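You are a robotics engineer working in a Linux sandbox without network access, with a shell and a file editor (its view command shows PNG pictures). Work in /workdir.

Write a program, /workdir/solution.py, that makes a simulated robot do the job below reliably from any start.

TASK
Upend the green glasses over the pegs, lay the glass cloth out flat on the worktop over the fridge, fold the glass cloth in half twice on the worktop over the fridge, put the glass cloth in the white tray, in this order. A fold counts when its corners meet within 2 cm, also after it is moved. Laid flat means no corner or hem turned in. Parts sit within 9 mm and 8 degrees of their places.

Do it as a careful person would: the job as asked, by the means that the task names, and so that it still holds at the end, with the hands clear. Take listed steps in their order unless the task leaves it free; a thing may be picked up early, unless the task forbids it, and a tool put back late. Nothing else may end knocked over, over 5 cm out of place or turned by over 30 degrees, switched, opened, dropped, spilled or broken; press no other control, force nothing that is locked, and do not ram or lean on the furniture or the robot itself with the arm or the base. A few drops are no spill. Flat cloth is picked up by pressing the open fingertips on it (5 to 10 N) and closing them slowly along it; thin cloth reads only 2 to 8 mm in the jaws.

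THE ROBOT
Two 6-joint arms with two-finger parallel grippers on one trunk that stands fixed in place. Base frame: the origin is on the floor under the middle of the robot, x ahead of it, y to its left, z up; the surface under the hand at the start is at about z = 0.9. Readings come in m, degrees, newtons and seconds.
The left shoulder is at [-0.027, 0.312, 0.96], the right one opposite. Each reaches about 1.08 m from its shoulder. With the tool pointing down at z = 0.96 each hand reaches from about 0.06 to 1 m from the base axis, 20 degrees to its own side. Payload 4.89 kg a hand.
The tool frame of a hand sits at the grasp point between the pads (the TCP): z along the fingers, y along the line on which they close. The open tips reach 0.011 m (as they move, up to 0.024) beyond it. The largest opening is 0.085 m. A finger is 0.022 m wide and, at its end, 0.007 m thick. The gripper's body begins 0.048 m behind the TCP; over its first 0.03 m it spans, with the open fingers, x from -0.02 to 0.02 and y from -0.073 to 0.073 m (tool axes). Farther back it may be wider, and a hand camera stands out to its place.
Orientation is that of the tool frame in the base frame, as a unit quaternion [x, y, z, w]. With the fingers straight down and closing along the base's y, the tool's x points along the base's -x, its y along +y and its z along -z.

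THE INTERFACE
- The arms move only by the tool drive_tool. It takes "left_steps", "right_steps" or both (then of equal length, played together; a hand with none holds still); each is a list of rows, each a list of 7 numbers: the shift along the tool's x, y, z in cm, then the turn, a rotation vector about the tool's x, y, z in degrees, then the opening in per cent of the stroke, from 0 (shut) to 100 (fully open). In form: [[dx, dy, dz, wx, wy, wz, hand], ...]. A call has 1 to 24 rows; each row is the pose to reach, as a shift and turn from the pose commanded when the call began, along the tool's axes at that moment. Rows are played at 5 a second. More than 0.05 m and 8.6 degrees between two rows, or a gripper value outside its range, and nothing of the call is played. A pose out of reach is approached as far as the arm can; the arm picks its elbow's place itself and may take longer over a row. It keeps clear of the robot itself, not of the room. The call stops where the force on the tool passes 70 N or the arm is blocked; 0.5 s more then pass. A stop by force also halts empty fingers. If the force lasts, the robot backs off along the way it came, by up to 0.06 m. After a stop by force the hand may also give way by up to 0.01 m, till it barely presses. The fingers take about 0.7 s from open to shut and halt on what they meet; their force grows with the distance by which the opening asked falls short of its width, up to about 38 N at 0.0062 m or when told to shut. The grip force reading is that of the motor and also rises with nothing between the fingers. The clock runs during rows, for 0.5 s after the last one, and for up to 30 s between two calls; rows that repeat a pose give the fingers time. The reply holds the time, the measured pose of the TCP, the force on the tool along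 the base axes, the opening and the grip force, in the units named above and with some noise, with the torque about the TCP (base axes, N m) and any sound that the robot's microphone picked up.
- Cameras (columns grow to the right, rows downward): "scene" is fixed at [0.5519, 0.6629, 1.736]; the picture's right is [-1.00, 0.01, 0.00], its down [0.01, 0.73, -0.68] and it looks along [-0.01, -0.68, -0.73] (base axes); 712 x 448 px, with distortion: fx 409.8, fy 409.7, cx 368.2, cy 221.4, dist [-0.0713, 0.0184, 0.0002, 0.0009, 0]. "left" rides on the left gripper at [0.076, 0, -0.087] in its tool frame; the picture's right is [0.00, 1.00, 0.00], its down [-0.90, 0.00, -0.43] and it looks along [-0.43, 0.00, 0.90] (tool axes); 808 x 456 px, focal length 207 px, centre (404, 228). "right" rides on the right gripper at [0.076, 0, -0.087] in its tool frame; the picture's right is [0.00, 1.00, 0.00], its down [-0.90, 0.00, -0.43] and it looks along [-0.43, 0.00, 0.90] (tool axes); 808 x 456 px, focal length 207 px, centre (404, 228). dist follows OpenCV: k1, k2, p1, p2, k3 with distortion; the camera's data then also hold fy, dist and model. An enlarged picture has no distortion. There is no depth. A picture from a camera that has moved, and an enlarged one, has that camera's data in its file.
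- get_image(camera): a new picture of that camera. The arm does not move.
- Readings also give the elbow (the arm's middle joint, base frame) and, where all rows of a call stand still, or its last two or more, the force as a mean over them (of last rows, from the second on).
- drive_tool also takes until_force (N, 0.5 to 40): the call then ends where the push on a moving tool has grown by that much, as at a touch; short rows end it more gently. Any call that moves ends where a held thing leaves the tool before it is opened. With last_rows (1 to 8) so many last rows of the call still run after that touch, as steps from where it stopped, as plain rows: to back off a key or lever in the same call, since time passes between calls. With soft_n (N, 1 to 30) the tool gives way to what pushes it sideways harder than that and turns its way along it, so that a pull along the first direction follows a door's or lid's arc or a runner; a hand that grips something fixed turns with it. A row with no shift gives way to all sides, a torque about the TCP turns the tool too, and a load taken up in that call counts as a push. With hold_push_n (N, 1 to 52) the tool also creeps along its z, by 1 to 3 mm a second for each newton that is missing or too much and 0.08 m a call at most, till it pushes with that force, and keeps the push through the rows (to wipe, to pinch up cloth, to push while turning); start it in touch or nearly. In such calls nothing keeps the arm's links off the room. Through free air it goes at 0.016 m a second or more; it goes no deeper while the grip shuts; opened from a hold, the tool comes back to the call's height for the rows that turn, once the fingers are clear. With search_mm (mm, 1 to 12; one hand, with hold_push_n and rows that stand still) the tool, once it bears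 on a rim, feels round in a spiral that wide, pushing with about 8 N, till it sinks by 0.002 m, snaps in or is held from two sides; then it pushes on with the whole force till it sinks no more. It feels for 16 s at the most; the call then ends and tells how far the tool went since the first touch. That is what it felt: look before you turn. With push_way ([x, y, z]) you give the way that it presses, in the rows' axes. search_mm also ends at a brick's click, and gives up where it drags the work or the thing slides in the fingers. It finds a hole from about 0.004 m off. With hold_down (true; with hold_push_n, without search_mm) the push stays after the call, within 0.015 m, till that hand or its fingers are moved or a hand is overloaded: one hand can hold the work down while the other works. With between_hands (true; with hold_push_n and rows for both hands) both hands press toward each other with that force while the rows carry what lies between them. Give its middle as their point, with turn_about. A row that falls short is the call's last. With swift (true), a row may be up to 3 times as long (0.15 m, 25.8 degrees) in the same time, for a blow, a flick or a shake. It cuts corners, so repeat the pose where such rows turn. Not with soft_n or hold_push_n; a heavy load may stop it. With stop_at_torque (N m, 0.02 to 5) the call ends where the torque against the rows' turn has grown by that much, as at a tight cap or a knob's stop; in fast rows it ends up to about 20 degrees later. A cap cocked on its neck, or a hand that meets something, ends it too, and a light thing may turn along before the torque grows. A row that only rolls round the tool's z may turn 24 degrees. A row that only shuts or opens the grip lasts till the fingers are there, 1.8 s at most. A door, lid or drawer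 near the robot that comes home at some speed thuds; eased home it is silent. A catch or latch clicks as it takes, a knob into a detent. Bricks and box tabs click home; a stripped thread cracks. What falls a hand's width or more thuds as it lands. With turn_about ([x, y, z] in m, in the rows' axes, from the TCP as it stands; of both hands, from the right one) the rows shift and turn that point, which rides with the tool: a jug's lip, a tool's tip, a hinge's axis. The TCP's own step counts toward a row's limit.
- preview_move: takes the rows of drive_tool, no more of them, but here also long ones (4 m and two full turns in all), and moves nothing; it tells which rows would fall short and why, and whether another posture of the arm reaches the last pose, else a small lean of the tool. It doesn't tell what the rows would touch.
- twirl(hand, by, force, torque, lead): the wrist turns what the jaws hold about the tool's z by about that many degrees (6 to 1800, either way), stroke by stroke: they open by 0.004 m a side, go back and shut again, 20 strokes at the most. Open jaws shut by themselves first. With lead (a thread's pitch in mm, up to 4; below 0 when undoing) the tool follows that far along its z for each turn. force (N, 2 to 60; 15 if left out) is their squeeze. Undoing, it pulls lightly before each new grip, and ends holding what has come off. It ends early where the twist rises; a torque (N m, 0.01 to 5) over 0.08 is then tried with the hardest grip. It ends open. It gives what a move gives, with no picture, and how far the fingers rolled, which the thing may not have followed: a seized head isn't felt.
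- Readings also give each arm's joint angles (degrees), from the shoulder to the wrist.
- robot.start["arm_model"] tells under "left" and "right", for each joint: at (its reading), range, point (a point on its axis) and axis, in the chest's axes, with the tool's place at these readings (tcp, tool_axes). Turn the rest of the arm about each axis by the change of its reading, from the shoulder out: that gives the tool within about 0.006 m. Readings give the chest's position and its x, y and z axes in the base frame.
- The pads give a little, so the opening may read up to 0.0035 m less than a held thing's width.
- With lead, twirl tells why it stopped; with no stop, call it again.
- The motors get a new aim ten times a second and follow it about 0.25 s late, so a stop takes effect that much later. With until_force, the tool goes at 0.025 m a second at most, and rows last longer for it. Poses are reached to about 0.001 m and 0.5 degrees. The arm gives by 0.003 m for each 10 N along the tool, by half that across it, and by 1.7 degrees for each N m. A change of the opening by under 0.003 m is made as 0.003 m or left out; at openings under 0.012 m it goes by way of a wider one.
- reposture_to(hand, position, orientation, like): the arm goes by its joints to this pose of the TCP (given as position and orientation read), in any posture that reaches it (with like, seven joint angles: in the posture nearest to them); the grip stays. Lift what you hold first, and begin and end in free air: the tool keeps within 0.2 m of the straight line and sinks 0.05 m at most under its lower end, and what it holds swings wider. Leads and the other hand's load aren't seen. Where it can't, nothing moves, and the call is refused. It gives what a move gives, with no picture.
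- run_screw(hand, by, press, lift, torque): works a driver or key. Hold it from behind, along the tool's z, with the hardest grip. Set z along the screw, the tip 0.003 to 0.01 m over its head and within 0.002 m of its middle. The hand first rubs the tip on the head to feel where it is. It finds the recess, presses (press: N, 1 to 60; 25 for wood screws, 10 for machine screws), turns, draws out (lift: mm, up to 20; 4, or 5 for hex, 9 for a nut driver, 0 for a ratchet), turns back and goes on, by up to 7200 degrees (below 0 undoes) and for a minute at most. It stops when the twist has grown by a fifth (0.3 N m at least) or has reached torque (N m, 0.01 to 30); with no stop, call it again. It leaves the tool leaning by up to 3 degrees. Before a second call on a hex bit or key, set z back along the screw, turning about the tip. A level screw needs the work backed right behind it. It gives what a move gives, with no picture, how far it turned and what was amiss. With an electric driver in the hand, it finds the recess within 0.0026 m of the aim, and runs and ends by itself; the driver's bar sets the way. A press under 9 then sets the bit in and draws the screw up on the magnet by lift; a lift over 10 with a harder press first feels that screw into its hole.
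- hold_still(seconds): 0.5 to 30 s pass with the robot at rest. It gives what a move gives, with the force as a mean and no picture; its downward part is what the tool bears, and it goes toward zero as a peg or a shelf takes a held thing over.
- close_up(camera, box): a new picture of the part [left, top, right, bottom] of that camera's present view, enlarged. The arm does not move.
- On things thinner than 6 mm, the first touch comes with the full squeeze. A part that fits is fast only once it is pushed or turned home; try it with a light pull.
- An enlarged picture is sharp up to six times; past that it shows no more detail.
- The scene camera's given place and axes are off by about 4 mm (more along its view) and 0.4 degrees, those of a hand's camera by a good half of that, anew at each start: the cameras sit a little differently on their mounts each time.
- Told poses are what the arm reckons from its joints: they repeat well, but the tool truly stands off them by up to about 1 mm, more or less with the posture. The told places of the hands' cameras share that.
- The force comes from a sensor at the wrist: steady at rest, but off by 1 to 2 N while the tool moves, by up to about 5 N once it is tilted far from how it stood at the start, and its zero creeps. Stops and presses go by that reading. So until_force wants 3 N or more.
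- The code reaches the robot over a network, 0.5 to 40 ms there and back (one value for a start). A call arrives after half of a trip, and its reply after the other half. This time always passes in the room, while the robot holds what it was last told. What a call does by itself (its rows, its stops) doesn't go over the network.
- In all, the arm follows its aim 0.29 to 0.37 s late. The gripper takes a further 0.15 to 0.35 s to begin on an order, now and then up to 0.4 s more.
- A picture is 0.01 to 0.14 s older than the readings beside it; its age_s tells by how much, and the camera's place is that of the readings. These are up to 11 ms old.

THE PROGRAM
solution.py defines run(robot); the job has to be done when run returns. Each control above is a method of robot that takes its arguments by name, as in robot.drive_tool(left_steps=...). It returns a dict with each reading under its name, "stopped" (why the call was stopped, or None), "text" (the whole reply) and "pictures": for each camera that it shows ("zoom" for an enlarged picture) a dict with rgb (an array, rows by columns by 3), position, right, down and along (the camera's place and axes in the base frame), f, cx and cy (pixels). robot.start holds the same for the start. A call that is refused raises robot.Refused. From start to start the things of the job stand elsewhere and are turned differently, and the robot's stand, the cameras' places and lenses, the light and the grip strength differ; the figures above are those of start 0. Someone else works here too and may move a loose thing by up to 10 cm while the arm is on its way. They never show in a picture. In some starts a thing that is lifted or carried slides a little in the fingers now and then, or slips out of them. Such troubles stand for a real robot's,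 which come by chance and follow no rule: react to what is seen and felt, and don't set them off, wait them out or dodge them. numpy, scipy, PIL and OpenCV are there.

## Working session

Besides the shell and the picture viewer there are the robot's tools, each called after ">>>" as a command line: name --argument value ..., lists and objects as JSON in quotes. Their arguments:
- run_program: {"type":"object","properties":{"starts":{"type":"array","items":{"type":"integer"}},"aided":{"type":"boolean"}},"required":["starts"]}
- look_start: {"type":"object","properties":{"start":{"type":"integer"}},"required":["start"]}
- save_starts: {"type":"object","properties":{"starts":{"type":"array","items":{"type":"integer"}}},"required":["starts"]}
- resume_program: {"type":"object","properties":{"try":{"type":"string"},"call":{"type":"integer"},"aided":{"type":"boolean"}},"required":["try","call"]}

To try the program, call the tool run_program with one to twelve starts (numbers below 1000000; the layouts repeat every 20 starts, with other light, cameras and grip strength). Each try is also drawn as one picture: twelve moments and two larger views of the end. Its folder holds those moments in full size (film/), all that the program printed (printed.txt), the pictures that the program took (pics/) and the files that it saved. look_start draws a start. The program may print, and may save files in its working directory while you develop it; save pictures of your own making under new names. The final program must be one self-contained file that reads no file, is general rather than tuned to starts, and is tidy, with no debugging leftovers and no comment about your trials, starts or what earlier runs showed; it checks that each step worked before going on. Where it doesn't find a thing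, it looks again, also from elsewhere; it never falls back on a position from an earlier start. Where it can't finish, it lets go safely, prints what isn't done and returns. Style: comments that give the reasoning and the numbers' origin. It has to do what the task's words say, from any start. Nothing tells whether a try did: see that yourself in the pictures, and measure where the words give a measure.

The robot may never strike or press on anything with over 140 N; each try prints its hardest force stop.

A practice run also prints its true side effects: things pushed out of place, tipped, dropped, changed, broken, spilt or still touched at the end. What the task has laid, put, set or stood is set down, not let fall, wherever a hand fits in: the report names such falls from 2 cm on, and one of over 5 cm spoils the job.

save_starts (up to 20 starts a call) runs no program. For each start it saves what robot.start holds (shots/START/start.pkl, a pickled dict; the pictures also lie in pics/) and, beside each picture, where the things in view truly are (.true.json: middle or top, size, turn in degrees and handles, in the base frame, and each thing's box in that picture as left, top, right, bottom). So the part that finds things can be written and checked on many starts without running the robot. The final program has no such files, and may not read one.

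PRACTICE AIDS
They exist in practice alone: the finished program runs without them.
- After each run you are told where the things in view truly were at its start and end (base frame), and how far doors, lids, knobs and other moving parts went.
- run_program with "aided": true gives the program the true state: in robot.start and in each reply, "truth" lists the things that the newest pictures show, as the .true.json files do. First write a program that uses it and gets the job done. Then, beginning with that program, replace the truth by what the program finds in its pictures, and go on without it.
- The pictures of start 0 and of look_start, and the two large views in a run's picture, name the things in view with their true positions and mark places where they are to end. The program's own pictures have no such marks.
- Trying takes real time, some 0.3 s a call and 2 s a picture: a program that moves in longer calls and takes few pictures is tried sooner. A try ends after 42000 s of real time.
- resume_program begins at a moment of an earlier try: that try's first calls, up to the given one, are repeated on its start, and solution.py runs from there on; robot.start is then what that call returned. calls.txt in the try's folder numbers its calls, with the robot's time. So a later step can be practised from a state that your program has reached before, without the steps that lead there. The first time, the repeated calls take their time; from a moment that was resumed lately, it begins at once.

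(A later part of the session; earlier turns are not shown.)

>>> run_program --starts '[1040,1041,1042,1043,1044,1045,1046,1047,1051,1054,1056,1058]' --aided true

```text
start 1040: the program ran to its end; ended at 394 s after 208 calls; force stops 0; side effects: none; picture: runs/081_start1040/film.png
truly, at the start (base frame, m): peg board middle [0.861, -0.254, 0.947], turned -72.0 degrees; green juice glass middle [0.638, -0.128, 0.97], turned -93.0 degrees; green juice glass middle [0.671, -0.285, 0.97], turned -112.0 degrees; green juice glass middle [0.689, -0.37, 0.97], turned -83.0 degrees; green juice glass middle [0.68, -0.442, 0.97], turned -90.0 degrees; green juice glass middle [0.675, -0.522, 0.97], turned -99.0 degrees; glass cloth middle [0.473, -0.271, 0.916], its own corners [[0.364, -0.347, 0.901], [0.594, -0.361, 0.903], [0.588, -0.199, 0.901], [0.357, -0.215, 0.901]], 28% lying open; worktop over the fridge top [0.57, 0.06, 0.9], turned -90.0 degrees; cloth tray top [0.454, -0.483, 0.904], turned -1.0 degrees; white tray middle [0.454, -0.483, 0.915], turned -1.0 degrees
truly, at the end (base frame, m): peg board middle [0.86, -0.254, 0.947], turned -72.0 degrees; green juice glass middle [0.906, -0.384, 0.986], turned -88.0 degrees; green juice glass middle [0.819, -0.118, 0.986], turned -74.0 degrees; green juice glass middle [0.885, -0.318, 0.986], turned -87.0 degrees; green juice glass middle [0.861, -0.249, 0.986], turned 140.0 degrees; green juice glass middle [0.525, 0.099, 0.924], turned 69.0 degrees; glass cloth middle [0.473, -0.271, 0.916], its own corners [[0.364, -0.347, 0.901], [0.594, -0.361, 0.903], [0.588, -0.199, 0.901], [0.357, -0.215, 0.901]], 28% lying open; worktop over the fridge top [0.57, 0.06, 0.9], turned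 -90.0 degrees; cloth tray top [0.454, -0.483, 0.904], turned -1.0 degrees; fridge wall switch middle [1.084, 0.0, 1.125], turned to -0.0 degrees (shut 0.0, open 14.0)
truly, parts that move: kitchen scale tare button slides from 0 (shut) to 2 (open) mm: -0 at the start, -0 to -0 on the way, -0 at the end; fridge wall switch turns from 0 (shut) to 14 (open) degrees: -0 at the start, -0 to -0 on the way, -0 at the end
TOPPLE (677,-521,1042) 66
glass: toppled
   grasp left (698,-446,924) 253 0 -0.1 0.0 (0,0,2)
   grasp right (698,-446,924) 253 0 0.007 15.0 (1,3,11)
TOPPLE (673,-284,1041) -105
glass: toppled
TROUBLE Trouble('4 of 5 glasses are on the pegs')

start 1041: the program ran to its end; ended at 469 s after 245 calls; force stops 0; side effects: none; picture: runs/081_start1041/film.png
truly, at the start (base frame, m): peg board middle [0.844, -0.355, 0.947], turned -86.0 degrees; green juice glass middle [0.727, -0.176, 0.97], turned -108.0 degrees; green juice glass middle [0.656, -0.282, 0.97], turned -66.0 degrees; green juice glass middle [0.716, -0.363, 0.97], turned -56.0 degrees; green juice glass middle [0.658, -0.448, 0.97], turned -85.0 degrees; green juice glass middle [0.699, -0.54, 0.97], turned -74.0 degrees; glass cloth middle [0.473, -0.271, 0.916], its own corners [[0.364, -0.347, 0.901], [0.594, -0.361, 0.903], [0.588, -0.199, 0.901], [0.357, -0.215, 0.901]], 28% lying open; worktop over the fridge top [0.57, 0.06, 0.9], turned -90.0 degrees; cloth tray top [0.477, -0.482, 0.904], turned 2.0 degrees; white tray middle [0.477, -0.482, 0.915], turned 2.0 degrees
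truly, at the end (base frame, m): peg board middle [0.845, -0.355, 0.947], turned -85.0 degrees; green juice glass middle [0.851, -0.425, 0.986], turned -143.0 degrees; green juice glass middle [0.847, -0.356, 0.986], turned 176.0 degrees; green juice glass middle [0.491, 0.101, 0.924], turned 70.0 degrees; green juice glass middle [0.854, -0.495, 0.986], turned 175.0 degrees; green juice glass middle [0.831, -0.215, 0.986], turned 166.0 degrees; glass cloth middle [0.473, -0.271, 0.916], its own corners [[0.364, -0.347, 0.901], [0.594, -0.361, 0.903], [0.588, -0.199, 0.901], [0.357, -0.215, 0.901]], 28% lying open; worktop over the fridge top [0.57, 0.06, 0.9], turned -90.0 degrees; cloth tray top [0.477, -0.482, 0.904], turned 2.0 degrees; fridge wall switch middle [1.084, 0.0, 1.125], turned to -0.0 degrees (shut 0.0, open 14.0)
truly, parts that move: fridge wall switch turns from 0 (shut) to 14 (open) degrees: -0 at the start, -0 to -0 on the way, -0 at the end; kitchen scale tare button slides from 0 (shut) to 2 (open) mm: -0 at the start, -0 to -0 on the way, -0 at the end
TOPPLE (716,-362,1041) -20
glass: toppled
   grasp right (781,-369,934) 339 9 0.007 0.0 (-23,9,-2)
TOPPLE (726,-176,1042) 132
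glass: toppled
glass: the right hand holds no glass
TROUBLE Trouble('4 of 5 glasses are on the pegs')

start 1042: the program ran to its end; ended at 405 s after 216 calls; force stops 0; side effects: none; picture: runs/081_start1042/film.png
truly, at the start (base frame, m): peg board middle [0.879, -0.278, 0.947], turned -88.0 degrees; green juice glass middle [0.625, -0.199, 0.97], turned -111.0 degrees; green juice glass middle [0.644, -0.282, 0.97], turned -70.0 degrees; green juice glass middle [0.738, -0.367, 0.97], turned -104.0 degrees; green juice glass middle [0.681, -0.446, 0.97], turned -92.0 degrees; green juice glass middle [0.687, -0.52, 0.97], turned -72.0 degrees; glass cloth middle [0.473, -0.271, 0.916], its own corners [[0.364, -0.347, 0.901], [0.594, -0.361, 0.903], [0.588, -0.199, 0.901], [0.357, -0.215, 0.901]], 28% lying open; worktop over the fridge top [0.57, 0.06, 0.9], turned -90.0 degrees; cloth tray top [0.485, -0.486, 0.904], turned 4.0 degrees; white tray middle [0.485, -0.486, 0.915], turned 4.0 degrees
truly, at the end (base frame, m): peg board middle [0.879, -0.278, 0.947], turned -88.0 degrees; green juice glass middle [0.519, 0.098, 0.924], turned -110.0 degrees; green juice glass middle [0.879, -0.283, 0.986], turned -174.0 degrees; green juice glass middle [0.883, -0.423, 0.986], turned -97.0 degrees; green juice glass middle [0.881, -0.353, 0.986], turned 146.0 degrees; green juice glass middle [0.875, -0.142, 0.986], turned -165.0 degrees; glass cloth middle [0.473, -0.271, 0.916], its own corners [[0.364, -0.347, 0.901], [0.594, -0.361, 0.903], [0.591, -0.198, 0.901], [0.357, -0.215, 0.901]], 28% lying open; worktop over the fridge top [0.57, 0.06, 0.9], turned -90.0 degrees; cloth tray top [0.485, -0.486, 0.904], turned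 4.0 degrees; fridge wall switch middle [1.084, 0.0, 1.125], turned to -0.0 degrees (shut 0.0, open 14.0)
truly, parts that move: kitchen scale tare button slides from 0 (shut) to 2 (open) mm: -0 at the start, -0 to -0 on the way, -0 at the end; fridge wall switch turns from 0 (shut) to 14 (open) degrees: -0 at the start, -0 to -0 on the way, -0 at the end
TOPPLE (625,-201,1042) 27
glass: toppled
   grasp left (691,-183,924) 20 0 -0.1 0.0 (0,0,2)
   grasp right (691,-183,924) 20 0 0.007 0.0 (0,0,2)
TOPPLE (643,-286,1042) 89
glass: toppled
TROUBLE Trouble('4 of 5 glasses are on the pegs')

start 1043: the program ran to its end; ended at 471 s after 239 calls; force stops 0; side effects: none; picture: runs/081_start1043/film.png
truly, at the start (base frame, m): peg board middle [0.872, -0.247, 0.947], turned -78.0 degrees; green juice glass middle [0.712, -0.091, 0.97], turned -89.0 degrees; green juice glass middle [0.641, -0.271, 0.97], turned -94.0 degrees; green juice glass middle [0.694, -0.336, 0.97], turned -87.0 degrees; green juice glass middle [0.719, -0.447, 0.97], turned -81.0 degrees; green juice glass middle [0.706, -0.533, 0.97], turned -79.0 degrees; glass cloth middle [0.473, -0.271, 0.916], its own corners [[0.364, -0.347, 0.901], [0.594, -0.361, 0.903], [0.588, -0.199, 0.901], [0.357, -0.215, 0.901]], 28% lying open; worktop over the fridge top [0.57, 0.06, 0.9], turned -90.0 degrees; cloth tray top [0.494, -0.49, 0.904], turned -1.0 degrees; white tray middle [0.494, -0.49, 0.915], turned -1.0 degrees
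truly, at the end (base frame, m): peg board middle [0.872, -0.247, 0.947], turned -78.0 degrees; green juice glass middle [0.876, -0.251, 0.986], turned -152.0 degrees; green juice glass middle [0.889, -0.318, 0.986], turned -151.0 degrees; green juice glass middle [0.514, 0.087, 0.924], turned -109.0 degrees; green juice glass middle [0.901, -0.386, 0.986], turned -166.0 degrees; green juice glass middle [0.644, 0.358, 0.924], turned -135.0 degrees; glass cloth middle [0.473, -0.271, 0.916], its own corners [[0.364, -0.347, 0.901], [0.594, -0.361, 0.903], [0.588, -0.199, 0.901], [0.357, -0.215, 0.901]], 28% lying open; worktop over the fridge top [0.57, 0.06, 0.9], turned -90.0 degrees; cloth tray top [0.493, -0.49, 0.904], turned -1.0 degrees; fridge wall switch middle [1.084, 0.0, 1.125], turned to -0.0 degrees (shut 0.0, open 14.0)
truly, parts that move: kitchen scale tare button slides from 0 (shut) to 2 (open) mm: -0 at the start, -0 to -0 on the way, -0 at the end; fridge wall switch turns from 0 (shut) to 14 (open) degrees: -0 at the start, -0 to -0 on the way, -0 at the end
TOPPLE (694,-338,1041) -37
glass: toppled
   grasp left (754,-384,924) 142 0 -0.1 0.0 (0,0,2)
   grasp right (754,-384,924) 142 0 0.007 0.0 (0,0,2)
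TOPPLE (708,-536,1042) 132
glass: toppled
   grasp left (834,-398,924) 112 0 -0.1 0.0 (0,0,2)
   grasp right (834,-398,924) 112 0 0.007 0.0 (-11,22,11)
   grasp right (577,63,965) 294 63 0.007 -15.0 (-1,1,1)
glass: the fallen glass has rolled away
   grasp right (576,63,965) 296 64 0.007 -15.0 (-1,1,1)
TROUBLE Trouble('3 of 5 glasses are on the pegs')

start 1044: the program ran to its end; ended at 414 s after 220 calls; force stops 0; side effects: none; picture: runs/081_start1044/film.png
truly, at the start (base frame, m): peg board middle [0.8, -0.303, 0.947], turned -80.0 degrees; green juice glass middle [0.633, -0.139, 0.97], turned -89.0 degrees; green juice glass middle [0.636, -0.252, 0.97], turned -70.0 degrees; green juice glass middle [0.644, -0.331, 0.97], turned -106.0 degrees; green juice glass middle [0.671, -0.432, 0.97], turned -98.0 degrees; green juice glass middle [0.706, -0.538, 0.97], turned -93.0 degrees; glass cloth middle [0.473, -0.271, 0.916], its own corners [[0.364, -0.347, 0.901], [0.594, -0.36, 0.903], [0.588, -0.198, 0.901], [0.357, -0.215, 0.901]], 28% lying open; worktop over the fridge top [0.57, 0.06, 0.9], turned -90.0 degrees; cloth tray top [0.488, -0.484, 0.904], turned 3.0 degrees; white tray middle [0.488, -0.484, 0.915], turned 3.0 degrees
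truly, at the end (base frame, m): peg board middle [0.8, -0.303, 0.947], turned -80.0 degrees; green juice glass middle [0.807, -0.374, 0.986], turned -170.0 degrees; green juice glass middle [0.475, 0.114, 0.924], turned 67.0 degrees; green juice glass middle [0.796, -0.305, 0.986], turned -74.0 degrees; green juice glass middle [0.819, -0.442, 0.986], turned -161.0 degrees; green juice glass middle [0.77, -0.167, 0.986], turned -166.0 degrees; glass cloth middle [0.473, -0.271, 0.916], its own corners [[0.364, -0.347, 0.901], [0.594, -0.36, 0.903], [0.593, -0.198, 0.901], [0.357, -0.215, 0.901]], 28% lying open; worktop over the fridge top [0.57, 0.06, 0.9], turned -90.0 degrees; cloth tray top [0.488, -0.484, 0.904], turned 3.0 degrees; fridge wall switch middle [1.084, 0.0, 1.125], turned to -0.0 degrees (shut 0.0, open 14.0)
truly, parts that move: fridge wall switch turns from 0 (shut) to 14 (open) degrees: -0 at the start, -0 to -0 on the way, -0 at the end; kitchen scale tare button slides from 0 (shut) to 2 (open) mm: -0 at the start, -0 to -0 on the way, -0 at the end
TOPPLE (632,-250,1041) 153
glass: toppled
   grasp left (594,-182,924) 133 0 -0.1 0.0 (0,0,2)
   grasp right (594,-182,924) 133 0 0.007 0.0 (34,-36,2)
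TOPPLE (630,-140,1042) 101
glass: toppled
TROUBLE Trouble('4 of 5 glasses are on the pegs')

start 1045: the program ran to its end; ended at 384 s after 208 calls; force stops 0; side effects: none; picture: runs/081_start1045/film.png
truly, at the start (base frame, m): peg board middle [0.778, -0.285, 0.947], turned -85.0 degrees; green juice glass middle [0.666, -0.119, 0.97], turned -74.0 degrees; green juice glass middle [0.677, -0.292, 0.97], turned -89.0 degrees; green juice glass middle [0.66, -0.365, 0.97], turned -89.0 degrees; green juice glass middle [0.667, -0.444, 0.97], turned -97.0 degrees; green juice glass middle [0.699, -0.557, 0.97], turned -88.0 degrees; glass cloth middle [0.473, -0.271, 0.916], its own corners [[0.364, -0.347, 0.901], [0.594, -0.361, 0.903], [0.588, -0.199, 0.901], [0.357, -0.215, 0.901]], 28% lying open; worktop over the fridge top [0.57, 0.06, 0.9], turned -90.0 degrees; cloth tray top [0.481, -0.485, 0.904], turned 0.0 degrees; white tray middle [0.481, -0.485, 0.915], turned 0.0 degrees
truly, at the end (base frame, m): peg board middle [0.778, -0.285, 0.947], turned -85.0 degrees; green juice glass middle [0.762, -0.147, 0.986], turned -105.0 degrees; green juice glass middle [0.772, -0.287, 0.986], turned -91.0 degrees; green juice glass middle [0.783, -0.425, 0.986], turned -50.0 degrees; green juice glass middle [0.778, -0.355, 0.986], turned 144.0 degrees; green juice glass middle [0.767, -0.213, 0.986], turned 98.0 degrees; glass cloth middle [0.473, -0.271, 0.916], its own corners [[0.364, -0.347, 0.901], [0.594, -0.361, 0.903], [0.588, -0.199, 0.901], [0.357, -0.215, 0.901]], 28% lying open; worktop over the fridge top [0.57, 0.06, 0.9], turned -90.0 degrees; cloth tray top [0.481, -0.485, 0.904], turned 0.0 degrees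; small wine glass middle [0.62, 0.495, 0.976], turned -90.0 degrees; white tray middle [0.481, -0.485, 0.915], turned 0.0 degrees; teaspoon middle [0.65, 0.415, 0.907], turned -4.0 degrees; kitchen scale tare button middle [0.864, 0.205, 0.919], slid to -0.0 (shut 0.0, open 0.002)
truly, parts that move: kitchen scale tare button slides from 0 (shut) to 2 (open) mm: -0 at the start, -0 to -0 on the way, -0 at the end; fridge wall switch turns from 0 (shut) to 14 (open) degrees: -0 at the start, -0 to -0 on the way, -0 at the end
TOPPLE (661,-119,1041) 79
glass: toppled
TOPPLE (665,-443,1042) 21
glass: toppled
Done 384

start 1046: the program ran to its end; ended at 385 s after 204 calls; force stops 0; side effects: none; picture: runs/081_start1046/film.png
truly, at the start (base frame, m): peg board middle [0.842, -0.25, 0.947], turned -95.0 degrees; green juice glass middle [0.573, -0.119, 0.97], turned -103.0 degrees; green juice glass middle [0.634, -0.285, 0.97], turned -99.0 degrees; green juice glass middle [0.738, -0.34, 0.97], turned -130.0 degrees; green juice glass middle [0.707, -0.425, 0.97], turned -96.0 degrees; green juice glass middle [0.741, -0.53, 0.97], turned -116.0 degrees; glass cloth middle [0.473, -0.271, 0.916], its own corners [[0.364, -0.347, 0.901], [0.594, -0.361, 0.903], [0.588, -0.199, 0.901], [0.357, -0.215, 0.901]], 28% lying open; worktop over the fridge top [0.57, 0.06, 0.9], turned -90.0 degrees; cloth tray top [0.48, -0.478, 0.904], turned 2.0 degrees; white tray middle [0.48, -0.478, 0.915], turned 2.0 degrees
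truly, at the end (base frame, m): peg board middle [0.842, -0.25, 0.947], turned -95.0 degrees; green juice glass middle [0.522, 0.098, 0.923], turned -110.0 degrees; green juice glass middle [0.827, -0.389, 0.986], turned -82.0 degrees; green juice glass middle [0.849, -0.112, 0.986], turned 3.0 degrees; green juice glass middle [0.844, -0.179, 0.986], turned -24.0 degrees; green juice glass middle [0.839, -0.249, 0.986], turned -65.0 degrees; glass cloth middle [0.473, -0.271, 0.916], its own corners [[0.364, -0.347, 0.901], [0.594, -0.361, 0.903], [0.588, -0.199, 0.901], [0.357, -0.215, 0.901]], 28% lying open; worktop over the fridge top [0.57, 0.06, 0.9], turned -90.0 degrees; cloth tray top [0.48, -0.478, 0.904], turned 2.0 degrees; white tray middle [0.48, -0.478, 0.915], turned 2.0 degrees
truly, parts that move: kitchen scale tare button slides from 0 (shut) to 2 (open) mm: -0 at the start, -0 to -0 on the way, -0 at the end; fridge wall switch turns from 0 (shut) to 14 (open) degrees: -0 at the start, -0 to -0 on the way, -0 at the end
TOPPLE (631,-284,1041) 56
glass: toppled
TOPPLE (569,-117,1040) -11
glass: toppled
   grasp left (643,-122,924) -3 0 -0.1 0.0 (0,0,2)
   grasp right (643,-122,924) -3 0 0.007 0.0 (0,0,2)
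TROUBLE Trouble('4 of 5 glasses are on the pegs')

start 1047: the program ran to its end; ended at 383 s after 208 calls; force stops 0; side effects: none; picture: runs/081_start1047/film.png
truly, at the start (base frame, m): peg board middle [0.789, -0.341, 0.947], turned -89.0 degrees; green juice glass middle [0.657, -0.084, 0.97], turned -127.0 degrees; green juice glass middle [0.692, -0.269, 0.97], turned -107.0 degrees; green juice glass middle [0.696, -0.351, 0.97], turned -88.0 degrees; green juice glass middle [0.704, -0.444, 0.97], turned -85.0 degrees; green juice glass middle [0.676, -0.528, 0.97], turned -77.0 degrees; glass cloth middle [0.473, -0.271, 0.916], its own corners [[0.364, -0.347, 0.901], [0.594, -0.361, 0.903], [0.588, -0.199, 0.901], [0.357, -0.215, 0.901]], 28% lying open; worktop over the fridge top [0.57, 0.06, 0.9], turned -90.0 degrees; cloth tray top [0.496, -0.486, 0.904], turned 0.0 degrees; white tray middle [0.496, -0.486, 0.915], turned 0.0 degrees
truly, at the end (base frame, m): peg board middle [0.789, -0.341, 0.947], turned -89.0 degrees; green juice glass middle [0.79, -0.412, 0.986], turned -139.0 degrees; green juice glass middle [0.786, -0.201, 0.986], turned -75.0 degrees; green juice glass middle [0.793, -0.481, 0.986], turned -103.0 degrees; green juice glass middle [0.787, -0.34, 0.986], turned -164.0 degrees; green juice glass middle [0.787, -0.271, 0.986], turned 107.0 degrees; glass cloth middle [0.473, -0.271, 0.916], its own corners [[0.364, -0.347, 0.901], [0.594, -0.361, 0.903], [0.588, -0.199, 0.901], [0.357, -0.215, 0.901]], 28% lying open; worktop over the fridge top [0.57, 0.06, 0.9], turned -90.0 degrees; cloth tray top [0.496, -0.486, 0.904], turned 0.0 degrees; small wine glass middle [0.62, 0.495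, 0.976], turned -90.0 degrees; teaspoon middle [0.65, 0.415, 0.907], turned -4.0 degrees; kitchen scale tare button middle [0.864, 0.205, 0.919], slid to -0.0 (shut 0.0, open 0.002)
truly, parts that move: kitchen scale tare button slides from 0 (shut) to 2 (open) mm: -0 at the start, -0 to -0 on the way, -0 at the end; fridge wall switch turns from 0 (shut) to 14 (open) degrees: -0 at the start, -0 to -0 on the way, -0 at the end
TOPPLE (695,-351,1041) 26
glass: toppled
TOPPLE (655,-84,1042) 102
glass: toppled
Done 383

start 1051: the program ran to its end; ended at 380 s after 204 calls; force stops 0; side effects: none; picture: runs/081_start1051/film.png
truly, at the start (base frame, m): peg board middle [0.834, -0.344, 0.947], turned -92.0 degrees; green juice glass middle [0.662, -0.16, 0.97], turned -101.0 degrees; green juice glass middle [0.689, -0.271, 0.97], turned -104.0 degrees; green juice glass middle [0.657, -0.339, 0.97], turned -89.0 degrees; green juice glass middle [0.727, -0.347, 0.97], turned -86.0 degrees; green juice glass middle [0.73, -0.499, 0.97], turned -121.0 degrees; glass cloth middle [0.473, -0.271, 0.916], its own corners [[0.364, -0.347, 0.901], [0.594, -0.361, 0.903], [0.588, -0.199, 0.901], [0.357, -0.215, 0.901]], 28% lying open; worktop over the fridge top [0.57, 0.06, 0.9], turned -90.0 degrees; cloth tray top [0.491, -0.494, 0.904], turned -2.0 degrees; white tray middle [0.491, -0.494, 0.915], turned -2.0 degrees
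truly, at the end (base frame, m): peg board middle [0.834, -0.344, 0.947], turned -92.0 degrees; green juice glass middle [0.829, -0.416, 0.986], turned -155.0 degrees; green juice glass middle [0.524, 0.101, 0.923], turned -109.0 degrees; green juice glass middle [0.836, -0.276, 0.986], turned -4.0 degrees; green juice glass middle [0.842, -0.205, 0.986], turned -114.0 degrees; green juice glass middle [0.825, -0.486, 0.986], turned -167.0 degrees; glass cloth middle [0.474, -0.271, 0.916], its own corners [[0.364, -0.347, 0.901], [0.595, -0.363, 0.903], [0.588, -0.198, 0.901], [0.357, -0.215, 0.901]], 28% lying open; worktop over the fridge top [0.57, 0.06, 0.9], turned -90.0 degrees; cloth tray top [0.491, -0.494, 0.904], turned -2.0 degrees; white tray middle [0.491, -0.494, 0.915], turned -2.0 degrees
truly, parts that move: kitchen scale tare button slides from 0 (shut) to 2 (open) mm: -0 at the start, -0 to -0 on the way, -0 at the end; fridge wall switch turns from 0 (shut) to 14 (open) degrees: -0 at the start, -0 to -0 on the way, -0 at the end
TOPPLE (690,-272,1041) -110
glass: toppled
TOPPLE (696,-256,1042) -112
glass: toppled
   grasp left (619,-286,924) 215 0 -0.1 0.0 (0,0,2)
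   grasp right (619,-286,924) 215 0 0.007 0.0 (0,0,2)
TROUBLE Trouble('4 of 5 glasses are on the pegs')

start 1054: the program ran to its end; ended at 439 s after 232 calls; force stops 0; side effects: none; picture: runs/081_start1054/film.png
truly, at the start (base frame, m): peg board middle [0.769, -0.394, 0.947], turned -92.0 degrees; green juice glass middle [0.618, -0.175, 0.97], turned -90.0 degrees; green juice glass middle [0.683, -0.269, 0.97], turned -84.0 degrees; green juice glass middle [0.673, -0.343, 0.97], turned -80.0 degrees; green juice glass middle [0.68, -0.437, 0.97], turned -91.0 degrees; green juice glass middle [0.675, -0.551, 0.97], turned -102.0 degrees; glass cloth middle [0.473, -0.271, 0.916], its own corners [[0.364, -0.347, 0.901], [0.594, -0.361, 0.903], [0.588, -0.199, 0.901], [0.357, -0.215, 0.901]], 28% lying open; worktop over the fridge top [0.57, 0.06, 0.9], turned -90.0 degrees; cloth tray top [0.49, -0.488, 0.904], turned 3.0 degrees; white tray middle [0.49, -0.488, 0.915], turned 3.0 degrees
truly, at the end (base frame, m): peg board middle [0.769, -0.394, 0.947], turned -92.0 degrees; green juice glass middle [0.773, -0.327, 0.986], turned -8.0 degrees; green juice glass middle [0.767, -0.397, 0.986], turned -95.0 degrees; green juice glass middle [0.765, -0.537, 0.986], turned 115.0 degrees; green juice glass middle [0.77, -0.254, 0.986], turned -148.0 degrees; green juice glass middle [0.502, 0.123, 0.924], turned -141.0 degrees; glass cloth middle [0.473, -0.271, 0.916], its own corners [[0.364, -0.347, 0.901], [0.594, -0.361, 0.903], [0.588, -0.199, 0.901], [0.357, -0.215, 0.901]], 28% lying open; worktop over the fridge top [0.57, 0.06, 0.9], turned -90.0 degrees; cloth tray top [0.49, -0.488, 0.904], turned 3.0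 degrees; white tray middle [0.49, -0.488, 0.915], turned 3.0 degrees
truly, parts that move: kitchen scale tare button slides from 0 (shut) to 2 (open) mm: -0 at the start, -0 to -0 on the way, -0 at the end; fridge wall switch turns from 0 (shut) to 14 (open) degrees: -0 at the start, -0 to -0 on the way, -0 at the end
glass: the glass is no longer where it stood
TOPPLE (675,-552,1040) 125
glass: toppled
   grasp left (701,-472,924) 95 0 -0.1 0.0 (0,0,2)
   grasp right (701,-472,924) 95 0 0.002 -15.0 (-5,2,10)
TOPPLE (675,-345,1043) 167
glass: toppled
   grasp left (701,-471,924) 274 0 -0.1 0.0 (0,0,2)
   grasp right (701,-471,924) 274 0 0.003 0.0 (-8,50,10)
   grasp left (701,-472,924) 94 0 -0.1 0.0 (0,0,2)
   grasp right (701,-472,924) 94 0 0.007 -15.0 (-4,28,10)
TROUBLE Trouble('4 of 5 glasses are on the pegs')

start 1056: the program ran to its end; ended at 584 s after 298 calls; force stops 0; side effects: none; picture: runs/081_start1056/film.png
truly, at the start (base frame, m): peg board middle [0.807, -0.375, 0.947], turned -86.0 degrees; green juice glass middle [0.65, -0.182, 0.97], turned -96.0 degrees; green juice glass middle [0.664, -0.256, 0.97], turned -93.0 degrees; green juice glass middle [0.689, -0.348, 0.97], turned -69.0 degrees; green juice glass middle [0.679, -0.447, 0.97], turned -98.0 degrees; green juice glass middle [0.675, -0.534, 0.97], turned -64.0 degrees; glass cloth middle [0.473, -0.271, 0.916], its own corners [[0.364, -0.347, 0.901], [0.594, -0.361, 0.903], [0.588, -0.199, 0.901], [0.357, -0.215, 0.901]], 28% lying open; worktop over the fridge top [0.57, 0.06, 0.9], turned -90.0 degrees; cloth tray top [0.448, -0.496, 0.904], turned 0.0 degrees; white tray middle [0.448, -0.496, 0.915], turned 0.0 degrees
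truly, at the end (base frame, m): peg board middle [0.807, -0.375, 0.947], turned -86.0 degrees; green juice glass middle [0.804, -0.376, 0.986], turned -158.0 degrees; green juice glass middle [0.811, -0.514, 0.986], turned 143.0 degrees; green juice glass middle [0.794, -0.235, 0.986], turned 176.0 degrees; green juice glass middle [0.808, -0.448, 0.986], turned 151.0 degrees; green juice glass middle [0.801, -0.305, 0.986], turned -166.0 degrees; glass cloth middle [0.472, -0.272, 0.915], its own corners [[0.362, -0.347, 0.901], [0.594, -0.361, 0.903], [0.595, -0.197, 0.901], [0.356, -0.215, 0.901]], 29% lying open; worktop over the fridge top [0.57, 0.06, 0.9], turned -90.0 degrees; cloth tray top [0.448, -0.496, 0.904], turned 0.0 degrees; small wine glass middle [0.62, 0.495, 0.976], turned -90.0 degrees; teaspoon middle [0.65, 0.415, 0.907], turned -4.0 degrees; kitchen scale tare button middle [0.864, 0.205, 0.919], slid to -0.0 (shut 0.0, open 0.002)
truly, parts that move: kitchen scale tare button slides from 0 (shut) to 2 (open) mm: -0 at the start, -0 to -0 on the way, -0 at the end; fridge wall switch turns from 0 (shut) to 14 (open) degrees: -0 at the start, -0 to -0 on the way, -0 at the end
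TOPPLE (685,-348,1041) 30
glass: toppled
   grasp left (672,-231,924) 40 0 -0.1 0.0 (0,0,2)
   grasp right (672,-231,924) 40 0 0.007 0.0 (0,0,2)
TOPPLE (672,-532,1041) 88
glass: toppled
   grasp left (673,-460,924) 87 0 -0.1 0.0 (0,0,2)
   grasp right (673,-460,924) 87 0 0.007 15.0 (0,3,11)
glass: the right hand holds no glass
   grasp left (675,-446,924) 268 0 -0.1 0.0 (0,0,2)
   grasp right (675,-446,924) 268 0 0.007 15.0 (0,3,11)
   grasp left (505,59,924) 161 0 0.007 0.0 (0,0,2)
glass: the left hand holds no glass
   grasp left (529,60,924) 342 0 0.007 0.0 (0,0,2)
   grasp left (459,-13,924) 164 0 0.007 0.0 (0,0,2)
Done 584

start 1058: the program ran to its end; ended at 374 s after 201 calls; force stops 0; side effects: none; picture: runs/081_start1058/film.png
truly, at the start (base frame, m): peg board middle [0.769, -0.329, 0.947], turned -91.0 degrees; green juice glass middle [0.58, -0.124, 0.97], turned -59.0 degrees; green juice glass middle [0.683, -0.271, 0.97], turned -103.0 degrees; green juice glass middle [0.687, -0.349, 0.97], turned -93.0 degrees; green juice glass middle [0.677, -0.435, 0.97], turned -100.0 degrees; green juice glass middle [0.681, -0.549, 0.97], turned -73.0 degrees; glass cloth middle [0.473, -0.271, 0.916], its own corners [[0.364, -0.347, 0.901], [0.594, -0.361, 0.903], [0.588, -0.199, 0.901], [0.357, -0.215, 0.901]], 28% lying open; worktop over the fridge top [0.57, 0.06, 0.9], turned -90.0 degrees; cloth tray top [0.482, -0.49, 0.904], turned 2.0 degrees; white tray middle [0.482, -0.49, 0.915], turned 2.0 degrees
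truly, at the end (base frame, m): peg board middle [0.769, -0.329, 0.947], turned -91.0 degrees; green juice glass middle [0.769, -0.19, 0.986], turned -122.0 degrees; green juice glass middle [0.636, 0.414, 0.924], turned -107.0 degrees; green juice glass middle [0.767, -0.331, 0.986], turned -142.0 degrees; green juice glass middle [0.524, 0.104, 0.923], turned 69.0 degrees; green juice glass middle [0.769, -0.396, 0.986], turned 74.0 degrees; glass cloth middle [0.473, -0.271, 0.916], its own corners [[0.364, -0.347, 0.901], [0.594, -0.361, 0.903], [0.588, -0.199, 0.901], [0.357, -0.215, 0.901]], 28% lying open; worktop over the fridge top [0.57, 0.06, 0.9], turned -90.0 degrees; cloth tray top [0.48, -0.49, 0.904], turned 3.0 degrees; fridge wall switch middle [1.084, 0.0, 1.125], turned to -0.0 degrees (shut 0.0, open 14.0)
truly, parts that move: kitchen scale tare button slides from 0 (shut) to 2 (open) mm: -0 at the start, -0 to -0 on the way, -0 at the end; fridge wall switch turns from 0 (shut) to 14 (open) degrees: -0 at the start, -0 to -0 on the way, -0 at the end
TOPPLE (677,-435,1040) 104
glass: toppled
   grasp left (674,-344,924) 122 0 -0.1 0.0 (0,0,2)
   grasp right (674,-344,924) 122 0 0.007 0.0 (-2,-1,11)
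TOPPLE (684,-271,1039) -5
glass: toppled
   grasp right (719,-278,968) -8 45 0.007 0.0 (-1,0,1)
TROUBLE Trouble('3 of 5 glasses are on the pegs')
```

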